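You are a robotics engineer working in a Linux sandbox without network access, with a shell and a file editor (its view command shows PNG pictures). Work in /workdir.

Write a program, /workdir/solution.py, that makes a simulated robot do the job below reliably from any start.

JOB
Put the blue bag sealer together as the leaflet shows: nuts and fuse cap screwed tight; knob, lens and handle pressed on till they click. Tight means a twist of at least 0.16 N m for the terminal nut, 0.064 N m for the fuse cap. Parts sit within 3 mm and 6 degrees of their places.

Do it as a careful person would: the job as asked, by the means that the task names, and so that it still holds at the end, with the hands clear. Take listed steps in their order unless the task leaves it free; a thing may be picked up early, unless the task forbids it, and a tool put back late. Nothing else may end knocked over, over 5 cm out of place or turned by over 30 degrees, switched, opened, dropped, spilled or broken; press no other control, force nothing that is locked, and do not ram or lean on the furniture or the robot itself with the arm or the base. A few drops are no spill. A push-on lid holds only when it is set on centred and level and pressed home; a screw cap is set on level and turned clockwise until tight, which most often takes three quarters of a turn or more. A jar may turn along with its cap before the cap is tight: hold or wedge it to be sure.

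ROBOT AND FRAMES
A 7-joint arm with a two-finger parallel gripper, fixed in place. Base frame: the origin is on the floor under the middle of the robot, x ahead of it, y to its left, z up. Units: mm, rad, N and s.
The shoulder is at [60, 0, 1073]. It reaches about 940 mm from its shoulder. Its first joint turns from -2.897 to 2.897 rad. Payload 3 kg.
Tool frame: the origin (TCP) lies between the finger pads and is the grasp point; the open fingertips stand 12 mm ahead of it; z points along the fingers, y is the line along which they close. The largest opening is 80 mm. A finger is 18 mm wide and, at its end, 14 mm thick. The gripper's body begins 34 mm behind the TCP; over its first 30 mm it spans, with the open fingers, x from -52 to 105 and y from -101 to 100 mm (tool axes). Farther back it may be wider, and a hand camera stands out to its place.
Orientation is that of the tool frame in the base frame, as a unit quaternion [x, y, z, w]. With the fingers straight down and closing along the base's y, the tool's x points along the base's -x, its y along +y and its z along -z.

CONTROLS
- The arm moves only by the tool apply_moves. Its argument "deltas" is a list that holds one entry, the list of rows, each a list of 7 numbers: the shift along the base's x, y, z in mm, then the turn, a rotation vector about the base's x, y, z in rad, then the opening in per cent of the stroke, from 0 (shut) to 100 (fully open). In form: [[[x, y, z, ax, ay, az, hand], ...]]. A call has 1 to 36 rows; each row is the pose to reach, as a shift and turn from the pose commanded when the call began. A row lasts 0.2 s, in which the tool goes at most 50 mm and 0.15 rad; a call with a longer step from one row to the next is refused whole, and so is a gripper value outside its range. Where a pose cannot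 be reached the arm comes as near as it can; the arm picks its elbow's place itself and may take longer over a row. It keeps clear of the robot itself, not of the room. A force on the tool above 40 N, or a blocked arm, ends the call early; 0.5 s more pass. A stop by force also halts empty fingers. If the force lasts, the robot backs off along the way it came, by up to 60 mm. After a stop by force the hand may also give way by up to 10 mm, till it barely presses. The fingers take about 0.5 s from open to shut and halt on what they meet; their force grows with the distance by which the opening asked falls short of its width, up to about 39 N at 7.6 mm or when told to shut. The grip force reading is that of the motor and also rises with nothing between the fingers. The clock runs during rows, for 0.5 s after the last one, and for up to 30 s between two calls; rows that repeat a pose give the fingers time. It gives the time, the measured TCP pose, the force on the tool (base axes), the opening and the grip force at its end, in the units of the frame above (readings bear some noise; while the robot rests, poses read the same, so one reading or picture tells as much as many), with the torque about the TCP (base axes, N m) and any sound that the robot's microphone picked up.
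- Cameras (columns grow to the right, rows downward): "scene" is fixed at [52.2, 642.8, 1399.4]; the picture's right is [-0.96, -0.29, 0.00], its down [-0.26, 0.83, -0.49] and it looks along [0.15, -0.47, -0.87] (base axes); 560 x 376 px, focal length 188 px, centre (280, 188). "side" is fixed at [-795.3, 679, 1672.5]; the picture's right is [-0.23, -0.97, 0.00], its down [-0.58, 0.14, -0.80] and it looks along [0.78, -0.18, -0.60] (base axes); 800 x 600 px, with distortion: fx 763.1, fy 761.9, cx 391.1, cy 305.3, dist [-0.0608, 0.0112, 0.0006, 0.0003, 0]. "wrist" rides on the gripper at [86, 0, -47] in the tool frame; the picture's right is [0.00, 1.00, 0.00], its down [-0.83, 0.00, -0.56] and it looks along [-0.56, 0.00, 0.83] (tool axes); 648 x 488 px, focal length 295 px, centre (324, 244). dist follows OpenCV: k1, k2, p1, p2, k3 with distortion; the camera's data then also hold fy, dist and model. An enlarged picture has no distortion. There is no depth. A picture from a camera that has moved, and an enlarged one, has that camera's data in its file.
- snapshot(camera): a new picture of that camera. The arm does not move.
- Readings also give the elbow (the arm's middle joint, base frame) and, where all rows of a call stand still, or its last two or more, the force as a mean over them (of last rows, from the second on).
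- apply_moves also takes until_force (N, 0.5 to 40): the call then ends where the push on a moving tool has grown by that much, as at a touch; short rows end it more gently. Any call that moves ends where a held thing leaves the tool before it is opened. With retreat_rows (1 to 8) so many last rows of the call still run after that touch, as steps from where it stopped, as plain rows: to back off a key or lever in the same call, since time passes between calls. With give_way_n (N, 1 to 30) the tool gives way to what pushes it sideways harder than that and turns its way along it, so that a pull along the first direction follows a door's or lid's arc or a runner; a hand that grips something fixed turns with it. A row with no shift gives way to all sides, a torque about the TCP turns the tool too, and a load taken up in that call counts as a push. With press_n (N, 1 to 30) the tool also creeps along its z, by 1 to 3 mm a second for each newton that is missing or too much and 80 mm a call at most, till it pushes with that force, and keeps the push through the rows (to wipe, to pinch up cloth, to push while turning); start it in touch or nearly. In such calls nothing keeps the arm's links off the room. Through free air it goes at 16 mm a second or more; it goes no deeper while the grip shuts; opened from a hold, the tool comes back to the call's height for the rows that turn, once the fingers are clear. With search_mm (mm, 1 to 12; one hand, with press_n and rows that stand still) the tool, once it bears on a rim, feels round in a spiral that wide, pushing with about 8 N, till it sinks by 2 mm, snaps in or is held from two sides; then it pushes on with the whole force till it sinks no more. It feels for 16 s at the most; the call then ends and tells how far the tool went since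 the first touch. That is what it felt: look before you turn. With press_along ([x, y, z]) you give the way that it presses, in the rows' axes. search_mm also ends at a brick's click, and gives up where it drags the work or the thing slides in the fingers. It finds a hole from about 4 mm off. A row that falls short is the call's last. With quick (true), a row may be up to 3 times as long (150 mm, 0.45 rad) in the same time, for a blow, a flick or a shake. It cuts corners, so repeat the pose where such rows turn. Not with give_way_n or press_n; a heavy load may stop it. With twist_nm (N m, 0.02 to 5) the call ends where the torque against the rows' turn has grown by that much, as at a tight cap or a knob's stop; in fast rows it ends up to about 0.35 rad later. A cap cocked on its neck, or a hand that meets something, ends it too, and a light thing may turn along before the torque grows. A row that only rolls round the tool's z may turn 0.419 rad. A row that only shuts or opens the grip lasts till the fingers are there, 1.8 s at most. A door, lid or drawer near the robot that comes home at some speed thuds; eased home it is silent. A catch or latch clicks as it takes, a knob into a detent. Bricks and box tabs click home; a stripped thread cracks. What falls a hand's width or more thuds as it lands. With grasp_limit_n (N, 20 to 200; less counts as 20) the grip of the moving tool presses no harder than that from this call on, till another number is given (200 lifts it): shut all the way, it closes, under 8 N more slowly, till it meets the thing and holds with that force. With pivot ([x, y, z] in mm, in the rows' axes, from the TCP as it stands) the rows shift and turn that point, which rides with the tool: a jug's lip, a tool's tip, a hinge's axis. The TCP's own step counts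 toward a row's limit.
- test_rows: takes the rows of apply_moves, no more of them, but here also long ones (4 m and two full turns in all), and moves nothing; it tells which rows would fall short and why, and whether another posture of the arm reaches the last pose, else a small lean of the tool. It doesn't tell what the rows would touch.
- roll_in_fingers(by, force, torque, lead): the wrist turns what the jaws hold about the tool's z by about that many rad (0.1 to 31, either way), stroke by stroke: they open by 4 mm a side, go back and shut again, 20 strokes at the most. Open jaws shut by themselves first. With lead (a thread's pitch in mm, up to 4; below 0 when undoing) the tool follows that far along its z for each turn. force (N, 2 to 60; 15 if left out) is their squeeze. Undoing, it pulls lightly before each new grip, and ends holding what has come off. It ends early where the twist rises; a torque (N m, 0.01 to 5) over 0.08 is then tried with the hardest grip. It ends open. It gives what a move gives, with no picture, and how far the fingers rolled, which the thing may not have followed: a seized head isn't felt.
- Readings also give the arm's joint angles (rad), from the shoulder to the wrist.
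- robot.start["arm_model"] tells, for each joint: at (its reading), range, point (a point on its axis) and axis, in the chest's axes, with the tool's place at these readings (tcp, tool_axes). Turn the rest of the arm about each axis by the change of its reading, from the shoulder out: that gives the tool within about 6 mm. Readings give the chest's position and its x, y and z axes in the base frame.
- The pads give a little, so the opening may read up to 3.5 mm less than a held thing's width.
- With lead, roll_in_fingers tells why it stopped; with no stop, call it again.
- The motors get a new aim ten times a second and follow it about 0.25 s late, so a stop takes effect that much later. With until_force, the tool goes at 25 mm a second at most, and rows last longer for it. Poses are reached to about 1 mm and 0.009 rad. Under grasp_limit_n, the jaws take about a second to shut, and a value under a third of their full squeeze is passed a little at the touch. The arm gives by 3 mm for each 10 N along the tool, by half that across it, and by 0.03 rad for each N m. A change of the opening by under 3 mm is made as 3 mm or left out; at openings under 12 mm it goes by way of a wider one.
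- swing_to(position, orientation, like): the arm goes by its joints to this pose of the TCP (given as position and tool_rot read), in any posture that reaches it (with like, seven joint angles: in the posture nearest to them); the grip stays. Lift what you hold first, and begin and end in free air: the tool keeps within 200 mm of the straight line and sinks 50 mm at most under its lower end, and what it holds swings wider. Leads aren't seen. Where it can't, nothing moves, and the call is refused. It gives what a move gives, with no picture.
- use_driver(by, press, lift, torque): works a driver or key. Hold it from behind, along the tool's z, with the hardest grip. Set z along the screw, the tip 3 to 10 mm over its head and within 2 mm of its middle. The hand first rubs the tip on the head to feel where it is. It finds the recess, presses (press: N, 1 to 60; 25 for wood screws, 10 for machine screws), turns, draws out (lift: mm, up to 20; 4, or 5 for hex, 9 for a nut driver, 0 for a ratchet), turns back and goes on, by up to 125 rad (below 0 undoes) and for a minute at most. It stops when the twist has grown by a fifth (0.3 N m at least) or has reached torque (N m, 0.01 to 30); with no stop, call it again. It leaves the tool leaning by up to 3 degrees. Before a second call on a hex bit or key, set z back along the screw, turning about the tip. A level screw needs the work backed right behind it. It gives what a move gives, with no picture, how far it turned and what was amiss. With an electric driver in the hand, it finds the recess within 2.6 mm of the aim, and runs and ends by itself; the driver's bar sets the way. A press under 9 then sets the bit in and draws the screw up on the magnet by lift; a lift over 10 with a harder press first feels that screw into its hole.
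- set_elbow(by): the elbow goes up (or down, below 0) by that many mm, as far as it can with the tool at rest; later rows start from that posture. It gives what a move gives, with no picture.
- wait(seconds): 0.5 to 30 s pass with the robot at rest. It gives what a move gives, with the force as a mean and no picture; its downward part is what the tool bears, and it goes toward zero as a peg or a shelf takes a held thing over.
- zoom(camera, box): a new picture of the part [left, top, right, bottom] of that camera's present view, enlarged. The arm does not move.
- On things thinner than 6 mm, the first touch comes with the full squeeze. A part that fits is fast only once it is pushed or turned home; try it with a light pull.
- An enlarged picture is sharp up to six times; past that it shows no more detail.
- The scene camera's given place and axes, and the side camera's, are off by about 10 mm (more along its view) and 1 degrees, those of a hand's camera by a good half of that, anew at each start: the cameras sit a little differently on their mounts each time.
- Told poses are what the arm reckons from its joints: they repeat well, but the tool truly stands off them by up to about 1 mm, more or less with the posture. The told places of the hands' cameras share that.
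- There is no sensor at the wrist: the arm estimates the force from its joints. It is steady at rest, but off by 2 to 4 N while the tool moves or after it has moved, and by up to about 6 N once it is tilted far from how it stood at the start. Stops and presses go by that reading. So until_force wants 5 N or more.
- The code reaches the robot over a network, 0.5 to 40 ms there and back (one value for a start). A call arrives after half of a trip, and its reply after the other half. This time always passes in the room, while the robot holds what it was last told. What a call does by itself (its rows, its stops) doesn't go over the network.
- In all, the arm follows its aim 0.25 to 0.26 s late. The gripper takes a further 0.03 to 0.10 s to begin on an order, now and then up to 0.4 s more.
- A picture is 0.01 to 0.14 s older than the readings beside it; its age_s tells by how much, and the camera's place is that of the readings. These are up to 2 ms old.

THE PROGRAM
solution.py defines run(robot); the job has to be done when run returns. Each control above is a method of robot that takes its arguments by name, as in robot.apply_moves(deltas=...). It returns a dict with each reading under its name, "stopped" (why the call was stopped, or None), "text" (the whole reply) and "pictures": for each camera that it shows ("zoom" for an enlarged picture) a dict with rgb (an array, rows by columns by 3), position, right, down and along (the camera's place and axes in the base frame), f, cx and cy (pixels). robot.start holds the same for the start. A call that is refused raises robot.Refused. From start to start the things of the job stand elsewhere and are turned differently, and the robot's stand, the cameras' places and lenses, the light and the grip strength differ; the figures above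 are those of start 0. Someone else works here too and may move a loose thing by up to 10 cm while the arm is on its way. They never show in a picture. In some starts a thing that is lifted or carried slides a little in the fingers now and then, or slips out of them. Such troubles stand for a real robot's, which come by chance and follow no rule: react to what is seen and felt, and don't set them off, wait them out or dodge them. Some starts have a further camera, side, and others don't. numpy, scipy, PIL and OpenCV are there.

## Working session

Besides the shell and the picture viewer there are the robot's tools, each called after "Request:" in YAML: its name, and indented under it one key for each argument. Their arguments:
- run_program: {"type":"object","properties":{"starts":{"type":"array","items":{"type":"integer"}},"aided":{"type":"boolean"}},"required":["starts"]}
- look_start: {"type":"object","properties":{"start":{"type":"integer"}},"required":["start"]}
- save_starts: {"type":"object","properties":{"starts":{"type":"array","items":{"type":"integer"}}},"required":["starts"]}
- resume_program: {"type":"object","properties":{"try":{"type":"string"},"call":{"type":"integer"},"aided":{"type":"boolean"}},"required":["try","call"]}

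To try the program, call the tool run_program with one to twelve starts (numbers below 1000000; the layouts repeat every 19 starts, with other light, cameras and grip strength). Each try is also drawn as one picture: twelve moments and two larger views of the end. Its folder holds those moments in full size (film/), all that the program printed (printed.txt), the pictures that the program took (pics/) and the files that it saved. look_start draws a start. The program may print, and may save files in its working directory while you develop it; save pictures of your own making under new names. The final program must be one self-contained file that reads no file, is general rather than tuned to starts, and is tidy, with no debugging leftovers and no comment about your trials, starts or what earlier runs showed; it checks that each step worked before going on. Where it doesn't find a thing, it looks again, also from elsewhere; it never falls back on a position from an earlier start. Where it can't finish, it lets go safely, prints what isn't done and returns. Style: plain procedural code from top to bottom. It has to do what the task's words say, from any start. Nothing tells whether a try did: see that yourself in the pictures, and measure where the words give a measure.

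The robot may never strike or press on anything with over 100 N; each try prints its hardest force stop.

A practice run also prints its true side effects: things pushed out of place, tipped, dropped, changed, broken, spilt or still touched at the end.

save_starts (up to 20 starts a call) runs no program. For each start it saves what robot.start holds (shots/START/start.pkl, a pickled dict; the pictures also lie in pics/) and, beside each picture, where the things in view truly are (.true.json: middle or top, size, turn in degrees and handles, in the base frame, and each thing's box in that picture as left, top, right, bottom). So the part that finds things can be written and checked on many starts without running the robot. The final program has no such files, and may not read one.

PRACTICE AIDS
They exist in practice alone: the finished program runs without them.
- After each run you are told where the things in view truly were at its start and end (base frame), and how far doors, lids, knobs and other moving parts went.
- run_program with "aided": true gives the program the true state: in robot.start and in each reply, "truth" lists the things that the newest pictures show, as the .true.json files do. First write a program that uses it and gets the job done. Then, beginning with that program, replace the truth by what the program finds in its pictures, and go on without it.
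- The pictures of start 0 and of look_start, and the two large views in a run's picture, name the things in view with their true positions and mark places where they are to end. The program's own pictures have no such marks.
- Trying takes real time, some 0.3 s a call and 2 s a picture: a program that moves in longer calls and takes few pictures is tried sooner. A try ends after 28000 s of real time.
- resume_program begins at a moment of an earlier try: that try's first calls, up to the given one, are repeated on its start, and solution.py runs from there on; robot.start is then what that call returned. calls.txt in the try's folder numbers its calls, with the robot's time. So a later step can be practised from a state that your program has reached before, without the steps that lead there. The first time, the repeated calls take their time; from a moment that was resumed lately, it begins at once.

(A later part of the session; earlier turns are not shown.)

```bash
cd /workdir && ls && wc -l src/*.py dev/*.py && cat rep.py && ls runs 2>/dev/null | tail -20
```

```text
__pycache__
ba.pkl
ba.py
build.sh
dev
devfit.py
devlib.py
ed.py
m_case.py
m_fing.py
m_fing2.py
m_parts.py
meas.py
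mont.py
pics
prep.py
py
rep.py
runs
scratch
shots
show.py
solution.py
src
start0
summ.py
summ2.py
t_cal.py
t_find.py
truthlib.py
   50 src/10_geometry.py
  276 src/20_edges.py
  156 src/30_shapes.py
  108 src/32_calib.py
  107 src/34_finding.py
  160 src/40_robot.py
   74 src/45_space.py
  163 src/50_survey.py
  170 src/60_fetch.py
  210 src/70_fitting.py
   55 src/80_main.py
   85 dev/common.py
   33 dev/exp1.py
   16 dev/exp2.py
   41 dev/exp3.py
   13 dev/exp4.py
   32 dev/exp5.py
   14 dev/skip.py
   23 dev/survey.py
 1786 total
import sys,re,glob
# usage: rep.py RUN  -> only the unusual lines of each start
for d in sorted(glob.glob('/workdir/runs/%s_start*'%sys.argv[1]),key=lambda d:int(d.split('start')[-1])):
    try: L=open(d+'/dev.txt').read().split('\n')
    except: print(d,'no log'); continue
    print('=====',d.split('/')[-1]); head=None; out=[]; show=0
    for l in L:
        if l.startswith('## '): head=l[3:]; continue
        odd=re.search(r'!!|False|left the|passed its limit|out of reach|TROUBLE|END|Error|blocked|thud|crack|TURN|NUDGE',l) and 'case#' not in l and 'grip False' not in l or (show and ('TRUE' in l or 'found' in l))
        m=re.match(r'\s+held#\d+ True \S+ \S+ \[([^\]]*)\] \[([^\]]*)\]',l)
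        if m and (max(abs(float(x)) for x in m[1].split())>2.2 or max(abs(float(x)) for x in m[2].split())>40): odd=True
        if 'grip False' in l: odd=True
        if 'LOOK_FOR ' in l or 'INSPECT' in l and 'False' in l: show=1
        elif 'TRUE' not in l and 'found' not in l and 'spotted' not in l and 'case#' not in l and 'search' not in l: show=0
        if odd:
            l=re.sub(r'\s+',' ',l).replace('; the commanded pose is now the measured one','').replace("{'until_force': 8.0}",'uf')
            out.append((head,l[:125]))
    last=None; n=0; cap=int(sys.argv[2]) if len(sys.argv)>2 else 7
    for h,l in out:
        if h!=last: n=0; print(' ##',h); last=h
        n+=1
        if n<=cap or 'END' in l or 'TROUBLE' in l: print('  ',l)
017_start2
017_start3
017_start4
018_start3
019_start10
019_start11
019_start5
019_start7
019_start8
019_start9
020_start10
020_start11
020_start12
020_start13
020_start16
020_start18
020_start5
020_start7
020_start8
020_start9
```

```bash
cd /workdir && cat src/00*.py src/10*.py src/20*.py 2>/dev/null
```

```text
import cv2
import numpy as np
from scipy.optimize import least_squares
from scipy.spatial.transform import Rotation


# ---------------------------------------------------------------- poses (4 x 4 matrices, mm and rad)

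UP = np.array([0.0, 0.0, 1.0])


def pose(shift=(0, 0, 0), turn=(0, 0, 0)):
    T = np.eye(4)
    T[:3, :3] = Rotation.from_rotvec(turn).as_matrix()
    T[:3, 3] = shift
    return T


def level_pose(place, yaw):
    return pose(place, (0, 0, yaw))


def inverse(T):
    return np.linalg.inv(T)


def apply(T, points):
    return np.asarray(points, float) @ T[:3, :3].T + T[:3, 3]


def yaw_of(T):
    return np.arctan2(T[1, 0], T[0, 0])


def turn_of(T):
    return Rotation.from_matrix(T[:3, :3]).as_rotvec()


def wrap(angle):
    return (angle + np.pi) % (2 * np.pi) - np.pi


def unit(vectors):
    return vectors / np.maximum(np.linalg.norm(vectors, axis=-1, keepdims=True), 1e-9)


def grid_of(*axes):
    return np.array(np.meshgrid(*axes)).reshape(len(axes), -1).T



# ---------------------------------------------------------------- outlines of shapes
# A shape is a list of edges ("line", "ring", "flank") and of solids that hide edges ("box", "rod").

def line(a, b):
    return [("line", np.array(a, float), np.array(b, float))]


def ring(centre, radius, axis=2):
    return [("ring", np.array(centre, float), radius, axis)]


def solid_box(low, high):
    return [("box", np.array(low, float), np.array(high, float))]


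def solid_rod(foot, radius, length, axis=2):
    return [("rod", np.array(foot, float), radius, length, axis)]


def flank(foot, radius, length, axis=2):
    foot = np.array(foot, float)
    return [("flank", foot, foot + length * np.eye(3)[axis], radius)]


def rod(foot, radius, length, axis=2, bevel=(0, 0)):
    """A cylinder whose top is bevelled by (width, height)."""
    top = np.array(foot, float) + length * np.eye(3)[axis]
    shape = flank(foot, radius, length - bevel[1], axis) + solid_rod(foot, radius, length - bevel[1], axis)
    shape += ring(foot, radius, axis) + ring(top - bevel[1] * np.eye(3)[axis], radius, axis)
    if bevel[1]:
        shape += ring(top, radius - bevel[0], axis) + solid_rod(foot, radius - bevel[0], length, axis)
    return shape


def block(low, high, fillet=0.0):
    """A box, with sharp or rounded edges."""
    low, high = np.array(low, float) + fillet, np.array(high, float) - fillet
    shape = [] if fillet else solid_box(low, high)
    for axis in range(3):
        if fillet:
            shape += solid_box(low - fillet * np.eye(3)[axis], high + fillet * np.eye(3)[axis])
        for first in (low, high):
            for second in (low, high):
                a = low.copy()
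                a[(axis + 1) % 3], a[(axis + 2) % 3] = first[(axis + 1) % 3], second[(axis + 2) % 3]
                length = high[axis] - low[axis]
                shape += flank(a, fillet, length, axis) if fillet else line(a, a + length * np.eye(3)[axis])
    return shape


def outline(shape, eye, step):
    """Points on the edges as seen from the eye, their directions and the number of their edge."""
    points, ways, owners = [], [], []
    for number, (kind, start, *rest) in enumerate(shape):
        if kind == "ring":
            radius, axis = rest
            count = max(12, int(2 * np.pi * radius / step))
            angle = (np.arange(count) + 0.5) * 2 * np.pi / count
            a, b = np.eye(3)[(axis + 1) % 3], np.eye(3)[(axis + 2) % 3]
            P = start + radius * (np.outer(np.cos(angle), a) + np.outer(np.sin(angle), b))
            D = np.outer(-np.sin(angle), a) + np.outer(np.cos(angle), b)
        elif kind in ("line", "flank"):
            span = rest[0] - start
            count = int(np.clip(np.linalg.norm(span) / step, 2, 50))
            P = start + np.outer((np.arange(count) + 0.5) / count, span)
            way = unit(span)
            if kind == "flank":
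                toward = eye - start - way * ((eye - start) @ way)
                sine = min(rest[1] / np.linalg.norm(toward), 0.99)
                ahead, aside = unit(toward) * sine, np.cross(way, unit(toward)) * np.sqrt(1 - sine ** 2)
                P = np.vstack([P + rest[1] * (ahead + aside), P + rest[1] * (ahead - aside)])
            D = np.tile(way, (len(P), 1))
        else:
            continue
        points.append(P)
        ways.append(D)
        owners.append(np.full(len(P), number))
    return np.vstack(points), np.vstack(ways), np.concatenate(owners)


def surface_points(shape, step=3.0):
    """Points all over the solids of the shape."""
    clouds = []
    for kind, start, *rest in shape:
        if kind not in ("box", "rod"):
            continue
        across = np.arange(3) != rest[2] if kind == "rod" else np.zeros(3, bool)
        low, high = start - rest[0] * across, start + np.where(across, *rest[:2]) if kind == "rod" else rest[0]
        points = grid_of(*(np.linspace(a, b, 2 + int((b - a) / step)) for a, b in zip(low, high)))
        points = points[((points == low) | (points == high)).any(axis=1)]
        outward = (points - start) * across
        excess = np.maximum(np.linalg.norm(outward, axis=1, keepdims=True) - rest[0], 0)
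        clouds.append(points - excess * unit(outward))
    points = np.vstack(clouds)
    return points[np.unique(np.round(points / 2), axis=0, return_index=True)[1]]


def hidden(shape, points, eye, margin):
    """Which points have a solid of the shape, grown by the margin, between them and the eye."""
    rays = eye - points
    rays = np.where(np.abs(rays) < 1e-9, 1e-9, rays)
    covered = np.zeros(len(points), bool)
    for kind, start, *rest in shape:
        if kind == "box":
            a, b = (start - margin - points) / rays, (rest[0] + margin - points) / rays
            near, far = np.minimum(a, b).max(axis=1), np.maximum(a, b).min(axis=1)
        elif kind == "rod":
            radius, length, axis = rest
            across = [(axis + 1) % 3, (axis + 2) % 3]
            offset, ray = (points - start)[:, across], rays[:, across]
            square, mixed = (ray ** 2).sum(axis=1), (offset * ray).sum(axis=1)
            root = np.sqrt(np.maximum(mixed ** 2 - square * ((offset ** 2).sum(axis=1) - (radius + margin) ** 2), 0))
            a = (start[axis] - margin - points[:, axis]) / rays[:, axis]
            b = (start[axis] + length + margin - points[:, axis]) / rays[:, axis]
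            near = np.maximum((-mixed - root) / square, np.minimum(a, b))
            far = np.minimum((-mixed + root) / square, np.maximum(a, b))
        else:
            continue
        covered |= (far > np.maximum(near, 0)) & (near < 1)
    return covered


# ---------------------------------------------------------------- fitting a shape to pictures
# A view holds a picture ("rgb", with "tones" for edges and "colours"), its lens ("f", "centre"), the camera's
# pose ("camera") and the shapes that may stand in the way ("screens": pairs of shape and pose).

def tones_of(rgb):
    red, green, blue = cv2.split(cv2.GaussianBlur(rgb.astype(np.float32), (0, 0), 0.8))
    return cv2.merge([(red + 2 * green + blue) / 4, 0.8 * (red - green), 0.7 * (blue - green)])


def colours_of(rgb):
    red, green, blue = cv2.split(np.log(cv2.GaussianBlur(rgb.astype(np.float32), (0, 0), 1.0) + 4))
    colours = cv2.merge([green, red - green, blue - green])
    tint = np.linalg.norm(colours[::4, ::4, 1:], axis=2)
    return colours - np.median(colours[::4, ::4][tint <= max(0.3, np.percentile(tint, 10))], axis=0)


def project(view, points):
    local = apply(inverse(view["camera"]), points)
    depth = np.maximum(local[..., 2:], 1.0)
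    return local[..., :2] / depth * view["f"] + view["centre"]


def in_picture(view, pixels, border=4):
    height, width = view["rgb"].shape[:2]
    return ((pixels > border) & (pixels < (width - 1 - border, height - 1 - border))).all(axis=-1)


def sample(image, pixels):
    pixels = np.asarray(pixels, np.float32)
    values = cv2.remap(image, pixels.reshape(len(pixels), -1, 2), None, cv2.INTER_LINEAR,
                       borderMode=cv2.BORDER_REPLICATE)
    return values.reshape(pixels.shape[:-1] + image.shape[2:])


def seen_edges(view, shape, T, step, screens=()):
    """The shape's visible edge points (in its own frame), their pixels, and the edges' normals there."""
    eye = view["camera"][:3, 3]
    own_eye = apply(inverse(T), eye)
    points, ways, owners = outline(shape, own_eye, step)
    placed = apply(T, points)
    pixels = project(view, placed)
    along = project(view, apply(T, points + 0.1 * ways)) - pixels
    scale = view["f"] / np.linalg.norm(placed - eye, axis=1)
    keep = in_picture(view, pixels) & (np.linalg.norm(along, axis=1) > 0.02 * scale)
    keep &= ~hidden(shape, points, own_eye, -0.12)
    for other, place in list(view["screens"]) + list(screens):
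        back = inverse(place)
        keep &= ~hidden(other, apply(back, placed), apply(back, eye), 0.0)
    along = unit(along[keep])
    return {"view": view, "points": points[keep], "pixels": pixels[keep], "owners": owners[keep],
            "normals": np.c_[-along[:, 1], along[:, 0]], "scale": scale[keep]}


def contrast_across(edges, reach):
    """The picture's contrast at whole-pixel offsets of -reach to reach across each edge point."""
    normals = edges["normals"][:, None, None, :]
    offsets = np.arange(-reach - 1, reach + 2)[None, :, None, None]
    sideways = np.array([-2.0, -1.0, 0.0, 1.0, 2.0])[None, None, :, None] * normals[..., ::-1] * (1, -1)
    profile = sample(edges["view"]["tones"], edges["pixels"][:, None, None, :] + offsets * normals + sideways)
    profile = profile.mean(axis=2)
    return np.linalg.norm(profile[:, 2:] - profile[:, :-2], axis=2) / 2


def edge_candidates(edges, reach):
    """The three most marked edges across each point: their offsets in pixels and their weights."""
    contrast = contrast_across(edges, reach + 1)
    before, middle, after = contrast[:, :-2], contrast[:, 1:-1], contrast[:, 2:]
    floor = np.maximum(1.5, 0.2 * middle.max(axis=1, keepdims=True))
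    strength = np.where((middle >= before) & (middle > after) & (middle > floor), middle, 0)
    offsets = np.arange(-reach, reach + 1) + 0.5 * (after - before) / np.maximum(2 * middle - before - after, 1e-6)
    best = np.argsort(-strength, axis=1)[:, :3]
    strength = np.take_along_axis(strength, best, axis=1)
    return np.take_along_axis(offsets, best, axis=1), strength ** 2 / (strength ** 2 + 16.0)


def edge_motion(edges, T):
    """Pixels that each edge point moves across its edge per mm and rad of the shape's own motion."""
    motion = []
    for change in np.diag([0.1, 0.1, 0.1, 1e-3, 1e-3, 1e-3]):
        moved = project(edges["view"], apply(T @ pose(change[:3], change[3:]), edges["points"]))
        motion.append(((moved - edges["pixels"]) * edges["normals"]).sum(axis=1) / change.sum())
    return np.array(motion).T


def fit(shape, start, views, freedom, reach=2.0, step=1.5, screens=(), ends=0.0):
    """Moves the shape onto the edges in the views. Freedom is the expected error of the start pose
    along and about the shape's own axes, reach the distance in mm over which edges attract it.
    Returns the pose and the share of the outline that lies on an edge, in which the edges across
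    the shape's x axis count more by the weight "ends"."""
    T, share = start, 0.0
    stiffness = 1 / np.maximum(np.array(freedom, float), 1e-6) ** 2
    for width in np.geomspace(reach, 0.25, 5):
        found = []
        for view in views:
            edges = seen_edges(view, shape, T, step, screens)
            if len(edges["points"]):
                spread = np.maximum(width * edges["scale"], 1.0)
                found.append((*edge_candidates(edges, int(1.5 * np.median(spread)) + 2), edge_motion(edges, T),
                              spread, np.hypot(0.6, 0.15 * edges["scale"])))
        if not found:
            return start, 0.0
        offsets, strength, motion, spread, noise = (np.concatenate(part) for part in zip(*found))
        gone = inverse(start) @ T
        gone, change = np.r_[gone[:3, 3], turn_of(gone)], np.zeros(6)
        for _ in range(6):
            gap = offsets - (motion @ change)[:, None]
            weight = strength * np.exp(-(gap / spread[:, None]) ** 2)
            weight /= (weight.sum(axis=1, keepdims=True) + 0.2) * (4 * noise[:, None] ** 2)
            change = np.linalg.solve(motion.T @ (motion * weight.sum(axis=1)[:, None]) + np.diag(stiffness),
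                                     motion.T @ (weight * offsets).sum(axis=1) - stiffness * gone)
        T = T @ pose(change[:3], change[3:])
        across = motion[:, 0] ** 2 / np.maximum((motion[:, :3] ** 2).sum(axis=1), 1e-9)
        share = float(np.average((strength * (np.abs(gap) < 1.5 * noise[:, None])).max(axis=1), weights=1 + ends * across))
    return T, share


def fit_near_or_far(shape, near, far, view, freedom, screens, step=1.5):
    """Fits the shape from the pose that is expected and from another one, which has to do clearly better."""
    fits = [fit(shape, start, [view], freedom, step=step, screens=screens) for start in (near, far)]
    return fits[1] if fits[1][1] > max(fits[0][1] + 0.08, 0.45) else fits[0]


def edge_field(tones, spread):
    """How clearly edges run, and which way (as a doubled angle), within about so many pixels of each pixel."""
    tones = cv2.GaussianBlur(tones, (0, 0), 0.5 + 0.25 * spread)
    dx, dy = (cv2.Sobel(tones, cv2.CV_32F, *order, scale=(1 + 0.4 * spread) / 8) for order in ((1, 0), (0, 1)))
    xx, yy, xy = (cv2.GaussianBlur(product.sum(axis=2), (0, 0), 0.6 * spread) for product in (dx * dx, dy * dy, dx * dy))
    return np.dstack([xx - yy, 2 * xy]) / (xx + yy + 12.0)[..., None]


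def scan(shape, start, views, span, cell, turns=((0, 0, 0),), screens=(), frame=None):
    """Tries the shape on a grid of shifts up to span, for each of the turns, and returns the best pose.
    Shifts and turns are along and about the frame's axes, or else the shape's own."""
    frame = start if frame is None else frame
    axes = [np.arange(-np.ceil(half / cell), np.ceil(half / cell) + 1) * cell for half in span]
    shifts = grid_of(*axes) @ frame[:3, :3].T
    fields, best = {}, (-np.inf, start)
    for turn in turns:
        T, score = frame @ pose(turn=turn) @ inverse(frame) @ start, np.zeros(len(shifts))
        for number, view in enumerate(views):
            edges = seen_edges(view, shape, T, 1.5, screens)
            if len(edges["points"]) < 8:
                continue
            if number not in fields:
                fields[number] = edge_field(view["tones"], max(1.0, 0.6 * cell * np.median(edges["scale"])))
            some = slice(None, None, 1 + len(edges["points"]) // 250)
            across, along = edges["normals"][some].T
            pixels = project(view, apply(T, edges["points"][some])[:, None] + shifts)
            field = sample(fields[number], pixels) * in_picture(view, pixels)[..., None]
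            score += (field[..., 0].T @ (across ** 2 - along ** 2) + field[..., 1].T @ (2 * across * along)) / len(across)
        if score.max() > best[0]:
            best = (score.max(), pose(shifts[score.argmax()]) @ T)
    return best[1]
```

```bash
cd /workdir && cat src/30*.py src/32*.py src/34*.py
```

```text
# ---------------------------------------------------------------- the sealer's parts
# The case's frame: x from the hinge to the free end, y from the controls to the back, z up from the counter.
# Every part has its origin in the middle of its underside; the hinge pin in the middle of its head.

STROKE = 80.0
DECK = 60.0
STRIP_Y = 12.0
STUD_X = (-75.0, 145.0)
STRIP_X = 35.0
RAIL_Y = (STRIP_Y + 21.5, STRIP_Y - 21.5)
CONTROL_Y = -36.0
FUSE_X, TIMER_X, LAMP_X = -60.0, 35.0, 115.0
HINGE_X, HINGE_Z = -138.0, 96.0
TAB_X = 109.8


def case_shape():
    shape = block((-165, -52.5, 5), (165, 52.5, DECK + 0.2), 4.2)
    for x in STUD_X:
        shape += rod((x, STRIP_Y, DECK), 2.8, 20, bevel=(0.8, 0.8))
    for x in (STRIP_X - 60, STRIP_X + 60):
        for y in RAIL_Y:
            shape += rod((x, y, DECK), 1.95, 12.1, bevel=(0.8, 0.8))
    shape += rod((FUSE_X, CONTROL_Y, DECK + 0.2), 7.5, 18) + ring((FUSE_X, CONTROL_Y, DECK + 18.2), 4.5)
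    shape += ring((TIMER_X, CONTROL_Y, DECK + 2.2), 7) + rod((TIMER_X, CONTROL_Y, DECK + 2.2), 2.9, 10.9, bevel=(0.8, 0.8))
    shape += ring((LAMP_X, CONTROL_Y, DECK + 1.1), 9.1) + rod((LAMP_X, CONTROL_Y, DECK + 1.1), 4, 8.8, bevel=(1, 1))
    for y in (STRIP_Y - 22.7, STRIP_Y + 18.9):
        shape += block((HINGE_X - 19.9, y, DECK + 0.2), (HINGE_X + 19.9, y + 3.8, 110))
        shape += ring((HINGE_X, y, HINGE_Z), 3.75, 1)
    return shape + solid_box((HINGE_X - 18, STRIP_Y - 19, DECK), (HINGE_X + 18, STRIP_Y + 19, 82))


def drilled_strip(length, width, height, pitch, bore):
    return (block((-length / 2, -width / 2, 0), (length / 2, width / 2, height))
            + ring((-pitch / 2, 0, height), bore / 2) + ring((pitch / 2, 0, height), bore / 2))


def element_shape():
    shape = block((-102, -3, 0), (102, 3, 1))
    for x in (-110, 110):
        shape += block((x - 8, -8, 0), (x + 8, 8, 1)) + ring((x, 0, 1), 3.5)
    return shape


def arm_shape():
    return (block((-149.8, -17.9, 0), (-126.2, 17.9, 35)) + block((-126.2, -18, 15), (150, 18, 35), 2.3)
            + ring((HINGE_X, -17.9, 25), 3.6, 1) + ring((HINGE_X, 17.9, 25), 3.6, 1)
            + block((TAB_X - 12, -6, 35), (TAB_X + 12, 6, 42.7)) + solid_box((-57, -5.5, 0), (126, 5.5, 15)))


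def lens_shape():
    return rod((0, 0, 0), 8.5, 13.2, bevel=(1.0, 3.5))


def pin_shape():
    return ring((0, -7.5, 0), 6.5, 1) + rod((0, -5.2, 0), 8, 12.7, 1) + rod((0, 7.5, 0), 3, 56, 1, bevel=(1.6, 3.7))


def tray_shape():
    shape = solid_box((-100, -110, 3), (100, 110, 4))
    for side in (-1, 1):
        shape += line((side * 104.6, -105, 13), (side * 104.6, 105, 13))
        shape += line((-95, side * 114.8, 13), (95, side * 114.8, 13))
        shape += solid_box((side * 102.1 - 2.5, -114.8, 4), (side * 102.1 + 2.5, 114.8, 13))
        shape += solid_box((-104.6, side * 112.3 - 2.5, 4), (104.6, side * 112.3 + 2.5, 13))
    return shape


SHAPES = {
    "case": case_shape(),
    "bar": drilled_strip(240, 22, 8, 220, 7.2),
    "element": element_shape(),
    "nut": rod((0, 0, 3), 11.55, 10) + ring((0, 0, 13), 3.3),
    "cover": block((-95, -14.2, 0), (95, 14.2, 9.7)),
    "rail": drilled_strip(159.8, 13, 9, 120, 5.6),
    "fuse": rod((0, 0, 0), 3.1, 32, bevel=(0.5, 0.5)) + ring((0, 0, 26.3), 3.1) + ring((0, 0, 5.7), 3.1),
    "cap": rod((0, 0, 0), 11.65, 26.9, bevel=(1.15, 2.5)),
    "knob": rod((0, 0, 0), 12.5, 17, bevel=(1.5, 5)),
    "lens": lens_shape(),
    "arm": arm_shape(),
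    "pin": pin_shape(),
    "handle": block((-36.1, -23, 0), (36.1, 23, 14.2)) + block((-36.1, -23.2, 9), (36.1, 23.2, 19.4), 5),
    "tray": tray_shape(),
    "stand": block((-9.7, -9.7, 0), (9.7, 9.7, 12.5), 0.8),
}

BODIES = {name: surface_points(shape) for name, shape in SHAPES.items()}
LONG = ("bar", "element", "cover", "rail", "arm")

# The turn about its upright after which a thing looks the same; 0 for round things.
PERIODS = {"case": 2 * np.pi, "arm": 2 * np.pi, "pin": 2 * np.pi, "stand": np.pi / 2,
           "bar": np.pi, "element": np.pi, "cover": np.pi, "rail": np.pi, "handle": np.pi, "tray": np.pi,
           "nut": 0, "fuse": 0, "cap": 0, "knob": 0, "lens": 0}

# Colours against the picture's grey, as the middle and spread of log green, log red/green and log blue/green.
COLOURS = {
    "blue": ((0.1, -0.35, 0.35), (0.8, 0.2, 0.17)),
    "pale": ((0.8, 0.0, 0.03), (0.5, 0.13, 0.17)),
    "steel": ((0.5, 0.0, 0.03), (0.9, 0.13, 0.17)),
    "grey": ((0.2, -0.03, 0.05), (0.5, 0.12, 0.12)),
    "black": ((-0.7, -0.03, 0.06), (0.5, 0.14, 0.14)),
    "tan": ((0.4, 0.24, -0.32), (0.7, 0.12, 0.14)),
    "copper": ((-0.2, 0.5, -0.48), (0.9, 0.16, 0.2)),
    "brass": ((0.2, 0.25, -1.0), (0.9, 0.18, 0.35)),
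    "red": ((-0.8, 1.4, 0.0), (0.9, 0.5, 0.35)),
}

# What a thing shows from above: colour, height, and patches (x, y, half length, half width, corner radius).
FACES = {
    "case": ("blue", DECK, [(0, 0, 165, 52, 4)]),
    "bar": ("pale", 8, [(0, 0, 120, 11, 1)]),
    "element": ("copper", 1, [(-110, 0, 8, 8, 1), (110, 0, 8, 8, 1)]),
    "nut": ("brass", 13, [(0, 0, 11.5, 11.5, 11.5)]),
    "cover": ("tan", 9.7, [(0, 0, 95, 14, 1)]),
    "rail": ("pale", 9, [(0, 0, 80, 6.5, 1)]),
    "fuse": ("steel", 32, [(0, 0, 3.1, 3.1, 3.1)]),
    "cap": ("black", 26, [(0, 0, 11.5, 11.5, 11.5)]),
    "knob": ("pale", 16, [(0, 0, 12, 12, 12)]),
    "lens": ("red", 11, [(0, 0, 8.5, 8.5, 8.5)]),
    "arm": ("blue", 35, [(0, 0, 150, 18, 2)]),
    "pin": ("black", 0, [(0, 0, 8, 7.5, 2)]),
    "handle": ("black", 16, [(0, 0, 36, 23, 2)]),
    "tray": ("grey", 13, [(0, 0, 104.6, 114.8, 12)]),
    "stand": ("tan", 12.5, [(0, 0, 9.7, 9.7, 1)]),
}


def pad_edges(width):
    shape = []
    for side in (-1, 1):
        inner, rear, joint, outer = (side * (width / 2 + depth) for depth in (1.5, 8.4, 9.33, 14.15))
        shape += line((9, joint, -5), (9, joint, 6)) + line((9, inner, -5.86), (9, joint, -5.86))
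        shape += line((9, inner, 9.47), (9, outer, 9.47))
        shape += line((8, rear, -5.86), (-8, rear, -5.67)) + line((-9, inner, -5.67), (-9, rear, -5.67))
    return shape


def finger_shape(width):
    shape = []
    for side in (-1, 1):
        for inner, outer, half, back, front in ((0.3, 14.5, 9.8, -7, 11.5), (5, 20, 11, -20, -6), (10, 30, 12, -45, -16)):
            y = sorted((side * (width / 2 + inner), side * (width / 2 + outer)))
            shape += solid_box((-half, y[0], back), (half, y[1], front))
    return shape


def free_of_fingers(view):
    """A mask of the picture that leaves the fingers out."""
    mask = np.full(view["rgb"].shape[:2], 255, np.uint8)
    fingers, tool = view["screens"][0]
    for _, low, high in fingers:
        corners = grid_of(*np.c_[low - 2, high + 2])
        cv2.fillConvexPoly(mask, cv2.convexHull(project(view, apply(tool, corners)).astype(np.int32)), 0)
    return mask


# ---------------------------------------------------------------- the counter's height and the camera's mount

def plan_view(view, frame, low, high, cell, layer="rgb"):
    """The picture redrawn as seen square on to the frame's x-y plane, and where it has anything to show."""
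    x, y = np.meshgrid(np.arange(low[0], high[0], cell), np.arange(low[1], high[1], cell))
    points = apply(frame, np.dstack([x, y, np.zeros_like(x)]))
    pixels = project(view, points)
    shown = in_picture(view, pixels) & (apply(inverse(view["camera"]), points)[..., 2] > 20)
    shown &= sample(view["free"], pixels) > 254
    return sample(view[layer], pixels), shown


def texture_of(rgb):
    grey = np.log(cv2.cvtColor(rgb, cv2.COLOR_RGB2GRAY).astype(np.float32) + 8)
    grey = cv2.GaussianBlur(grey, (0, 0), 0.8) - cv2.GaussianBlur(grey, (0, 0), 12)
    return np.clip(128 + 200 * grey, 0, 255).astype(np.uint8)


def rays_through(view, pixels):
    local = np.c_[(np.asarray(pixels) - view["centre"]) / view["f"], np.ones(len(pixels))]
    return unit(local @ view["camera"][:3, :3].T)


def matched_points(first, second):
    """The places of the marks that both views show."""
    finder = cv2.SIFT_create(3000, contrastThreshold=0.02)
    (keys_a, marks_a), (keys_b, marks_b) = (finder.detectAndCompute(texture_of(view["rgb"]), view["free"])
                                            for view in (first, second))
    if min(len(keys_a), len(keys_b)) < 10:
        return np.zeros((0, 3))
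    pairs = [a for a, b in cv2.BFMatcher().knnMatch(marks_a, marks_b, k=2) if a.distance < 0.75 * b.distance]
    rays_a = rays_through(first, np.reshape([keys_a[pair.queryIdx].pt for pair in pairs], (-1, 2)))
    rays_b = rays_through(second, np.reshape([keys_b[pair.trainIdx].pt for pair in pairs], (-1, 2)))
    base, across = second["camera"][:3, 3] - first["camera"][:3, 3], np.cross(rays_a, rays_b)
    depth = (np.cross(base, rays_b) * across).sum(axis=1) / np.maximum((across ** 2).sum(axis=1), 1e-9)
    sound = (np.abs(unit(across) @ base) < 3) & (depth > 150) & (depth < 750)
    return first["camera"][:3, 3] + depth[sound, None] * rays_a[sound]


def counter_height(points):
    """The height, well above the floor, at which most of the points lie."""
    heights = points[points[:, 2] > 300, 2]
    if len(heights) < 20:
        return None
    commonest = heights[np.argmax((np.abs(heights[:, None] - heights) < 8).sum(axis=1))]
    return float(np.median(heights[np.abs(heights - commonest) < 12]))


def backdrop_points(marks):
    """Points all over the leaflet that leans behind the case and the things beside it, from marks in the case's frame."""
    x, y, z = marks[((marks > (0, 70, 20)) & (marks < (430, 350, 300))).all(axis=1)].T
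    usual = np.array([80.0, 0.0, 0.58])
    plane = least_squares(lambda p: np.r_[p[0] + p[1] * x + p[2] * z - y, (p - usual) * (0.01, 20, 20)],
                          usual, loss="soft_l1", f_scale=2.0).x
    x, z = grid_of(np.arange(0, 450, 8), np.arange(24, 260, 4)).T
    return np.vstack([np.c_[x, plane[0] + plane[1] * x + plane[2] * z, z],
                      grid_of(np.arange(-200, 0, 8), [160], np.arange(0, 220, 8))])


def counter_matches(views, frame, low, high):
    """Marks on the counter that two views share: the views' numbers and the rays in each camera's frame."""
    plans = [plan_view(view, frame, low, high, 1.0) for view in views]
    plans = [(texture_of(rgb), cv2.erode(shown.astype(np.uint8), np.ones((25, 25)))) for rgb, shown in plans]
    matches = []
    for i, (image_a, shown_a) in enumerate(plans):
        for j, (image_b, shown_b) in enumerate(plans[:i]):
            here = cv2.goodFeaturesToTrack(cv2.GaussianBlur(image_a, (0, 0), 1.5), 1000, 0.004, 10,
                                           mask=shown_a & shown_b, blockSize=9)
            if here is None:
                continue
            there = cv2.calcOpticalFlowPyrLK(image_a, image_b, here, None, winSize=(25, 25), maxLevel=2)[0]
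            back = cv2.calcOpticalFlowPyrLK(image_b, image_a, there, None, winSize=(25, 25), maxLevel=2)[0]
            for a, b, c in zip(here[:, 0], there[:, 0], back[:, 0]):
                if np.linalg.norm(c - a) > 0.3 or np.linalg.norm(b - a) > 40:
                    continue
                patches = cv2.getRectSubPix(image_a, (25, 25), a), cv2.getRectSubPix(image_b, (25, 25), b)
                if cv2.matchTemplate(*patches, cv2.TM_CCOEFF_NORMED)[0, 0] > 0.85:
                    rays = [apply(inverse(views[k]["camera"]) @ frame, (*(spot + low), 0)) for k, spot in ((i, a), (j, b))]
                    matches.append([i, j, *rays[0], *rays[1]])
    return np.array(matches).reshape(-1, 8)


def mount_by_fingers(views, told_mount):
    """The camera's place on the hand, from where it sees the open fingers."""
    views = [dict(view, camera=told_mount, screens=[]) for view in views]
    pads = scan(pad_edges(STROKE), np.eye(4), views, (24, 18, 24), 1.5)
    pads, share = fit(pad_edges(STROKE), pads, views, (3, 3, 3, 0.02, 0.02, 0.02), reach=1.5, step=0.7)
    return inverse(pads) @ told_mount if share > 0.5 else told_mount


def mount_by_counter(views, matches, mount, height):
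    """Turns the mount about the TCP and shifts the counter until the views agree on the counter's marks."""
    tools = np.array([view["tool"] for view in views])

    def misfit(values):
        cameras = tools @ pose(turn=values[:3] / 1000) @ mount
        spots = []
        for numbers, rays in ((matches[:, 0], matches[:, 2:5]), (matches[:, 1], matches[:, 5:])):
            chosen = cameras[numbers.astype(int)]
            rays = np.einsum("nij,nj->ni", chosen[:, :3, :3], rays)
            spots.append(chosen[:, :2, 3] + rays[:, :2] * ((values[3] - chosen[:, 2, 3]) / rays[:, 2])[:, None])
        return np.r_[(spots[0] - spots[1]).ravel(), values[:3] / 10]

    values = np.array([0, 0, 0, height])
    for scale in (4.0, 1.5, 0.5):
        values = least_squares(misfit, values, loss="cauchy", f_scale=scale).x
    return pose(turn=values[:3] / 1000) @ mount, values[3]


# ---------------------------------------------------------------- finding a thing in pictures

PLAN_CELL = 1.5


def likeness(colours, name):
    middle, spread = COLOURS[FACES[name][0]]
    return np.exp(-0.5 * (((colours - np.float32(middle)) / np.float32(spread)) ** 2).sum(axis=-1))


def face_mask(name, turn):
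    """The thing's top face drawn on a grid of plan cells round its origin, and that grid."""
    patches = FACES[name][2]
    reach = int(max(np.hypot(abs(x) + a, abs(y) + b) for x, y, a, b, _ in patches) / PLAN_CELL) + 3
    grid = np.dstack(np.meshgrid(*[np.arange(-reach, reach + 1) * PLAN_CELL] * 2))
    turned = grid @ level_pose((0, 0, 0), turn)[:2, :2]
    outside = [np.linalg.norm(np.maximum(np.abs(turned - (x, y)) - (a - corner, b - corner), 0), axis=2) - corner
               for x, y, a, b, corner in patches]
    return np.clip(0.5 - np.min(outside, axis=0) / PLAN_CELL, 0, 1).astype(np.float32), grid


def face_size(name):
    return max(np.hypot(abs(x) + a, abs(y) + b) for x, y, a, b, _ in FACES[name][2])


def likely_poses(name, views, frame, area, turn_range, count):
    """Level poses on the frame's x-y plane where both the colour and the outline of the top face show."""
    total, weight = 0.0, 1e-3
    for view in views:
        plans = [plan_view(view, frame @ pose((0, 0, FACES[name][1])), *area, PLAN_CELL, layer)
                 for layer in ("colours", "tones")]
        shown = plans[0][1][..., None].astype(np.float32)
        total = total + shown * np.dstack([likeness(plans[0][0], name), edge_field(plans[1][0], 1.2)])
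        weight = weight + shown
    layers = cv2.split(total / weight)
    step = min(0.3, 6.0 / face_size(name))
    limit = min(turn_range, PERIODS[name] / 2, np.pi / 2) if name != "pin" else 0.0
    turns = np.linspace(-limit, limit, 2 * int(np.ceil(limit / step)) + 1)
    scores = []
    for turn in turns:
        mask = face_mask(name, turn)[0]
        dy, dx = np.gradient(cv2.GaussianBlur(mask, (0, 0), 0.7))
        rim = (dx ** 2 + dy ** 2).sum()
        colour, straight, slanted = (cv2.filter2D(layer, -1, kernel, borderType=cv2.BORDER_CONSTANT) for layer, kernel
                                     in zip(layers, (mask / mask.sum(), (dx ** 2 - dy ** 2) / rim, 2 * dx * dy / rim)))
        scores.append(colour * np.maximum(straight + slanted, 0))
    best, chosen, poses = np.max(scores, axis=0), np.argmax(scores, axis=0), []
    for _ in range(count):
        _, score, _, (column, row) = cv2.minMaxLoc(best)
        if score < 0.01:
            break
        poses.append(frame @ level_pose((*(area[0] + PLAN_CELL * np.array([column, row])), 0), turns[chosen[row, column]]))
        cv2.circle(best, (column, row), int(12 / PLAN_CELL), 0, -1)
    return poses


def colour_share(name, T, views):
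    """How well the thing's top face has its colour, in the view that shows this best."""
    mask, grid = face_mask(name, 0.0)
    points = grid[mask > 0.99]
    points = apply(T, np.c_[points, np.full(len(points), FACES[name][1])][::1 + len(points) // 300])
    shares = [0.0]
    for view in views:
        pixels = project(view, points)
        shown = in_picture(view, pixels) & (sample(view["free"], pixels)[...] > 254)
        if shown.mean() > 0.25:
            shares.append(float(likeness(sample(view["colours"], pixels[shown]), name).mean()))
    return max(shares)


def facing(views, T, count):
    """The views that have the thing nearest to their middle."""
    def off_axis(view):
        local = apply(inverse(view["camera"]), T[:3, 3])
        return np.arctan2(np.linalg.norm(local[:2]), local[2])
    return sorted(views, key=off_axis)[:count]


def pin_down(name, guess, views, span=(6, 6, 4), turn_range=0.03, screens=()):
    """The pose of a thing that lies near the guess, and how sure that is (0 to 1)."""
    turns, tilt = np.zeros((1, 3)), 0.001 if guess[2, 2] > 0.9998 else 0.05
    if PERIODS[name]:
        count = int(np.ceil(turn_range * np.abs(BODIES[name]).max() / 3))
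        turns = np.outer(np.linspace(-turn_range, turn_range, 2 * count + 1), guess[2, :3])
    T = scan(SHAPES[name], guess, views, span, 2.0, turns, screens)
    T, share = fit(SHAPES[name], T, views, (3, 3, 3, tilt, tilt, max(tilt, 0.03) if PERIODS[name] else 0),
                   screens=screens, ends=6.0 if name in LONG else 0.0)
    return T, share * min(1.0, colour_share(name, T, views) / 0.2)


def find(name, views, frame, area, turn_range, doubts=()):
    """The best pose for the thing on the frame's x-y plane, and how sure that is.
    Each doubt is a place and the amount by which a find there counts less."""
    best = (None, 0.0)
    for guess in likely_poses(name, views, frame, area, turn_range, 5 + len(doubts) // 2):
        if name == "pin":
            found = [pin_down(name, guess, facing(views, guess, 3), (4, 4, 4), turn_range)]
        else:
            flips = (0, np.pi) if PERIODS[name] > np.pi else (0,)
            found = [pin_down(name, guess @ pose(turn=(0, 0, flip)), facing(views, guess, 3),
                              turn_range=min(0.15, 3 / face_size(name))) for flip in flips]
        for T, sure in found:
            sure -= sum(doubt for place, doubt in doubts if np.linalg.norm(T[:2, 3] - place[:2]) < 12)
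            best = (T, sure) if sure > best[1] else best
    return best
```

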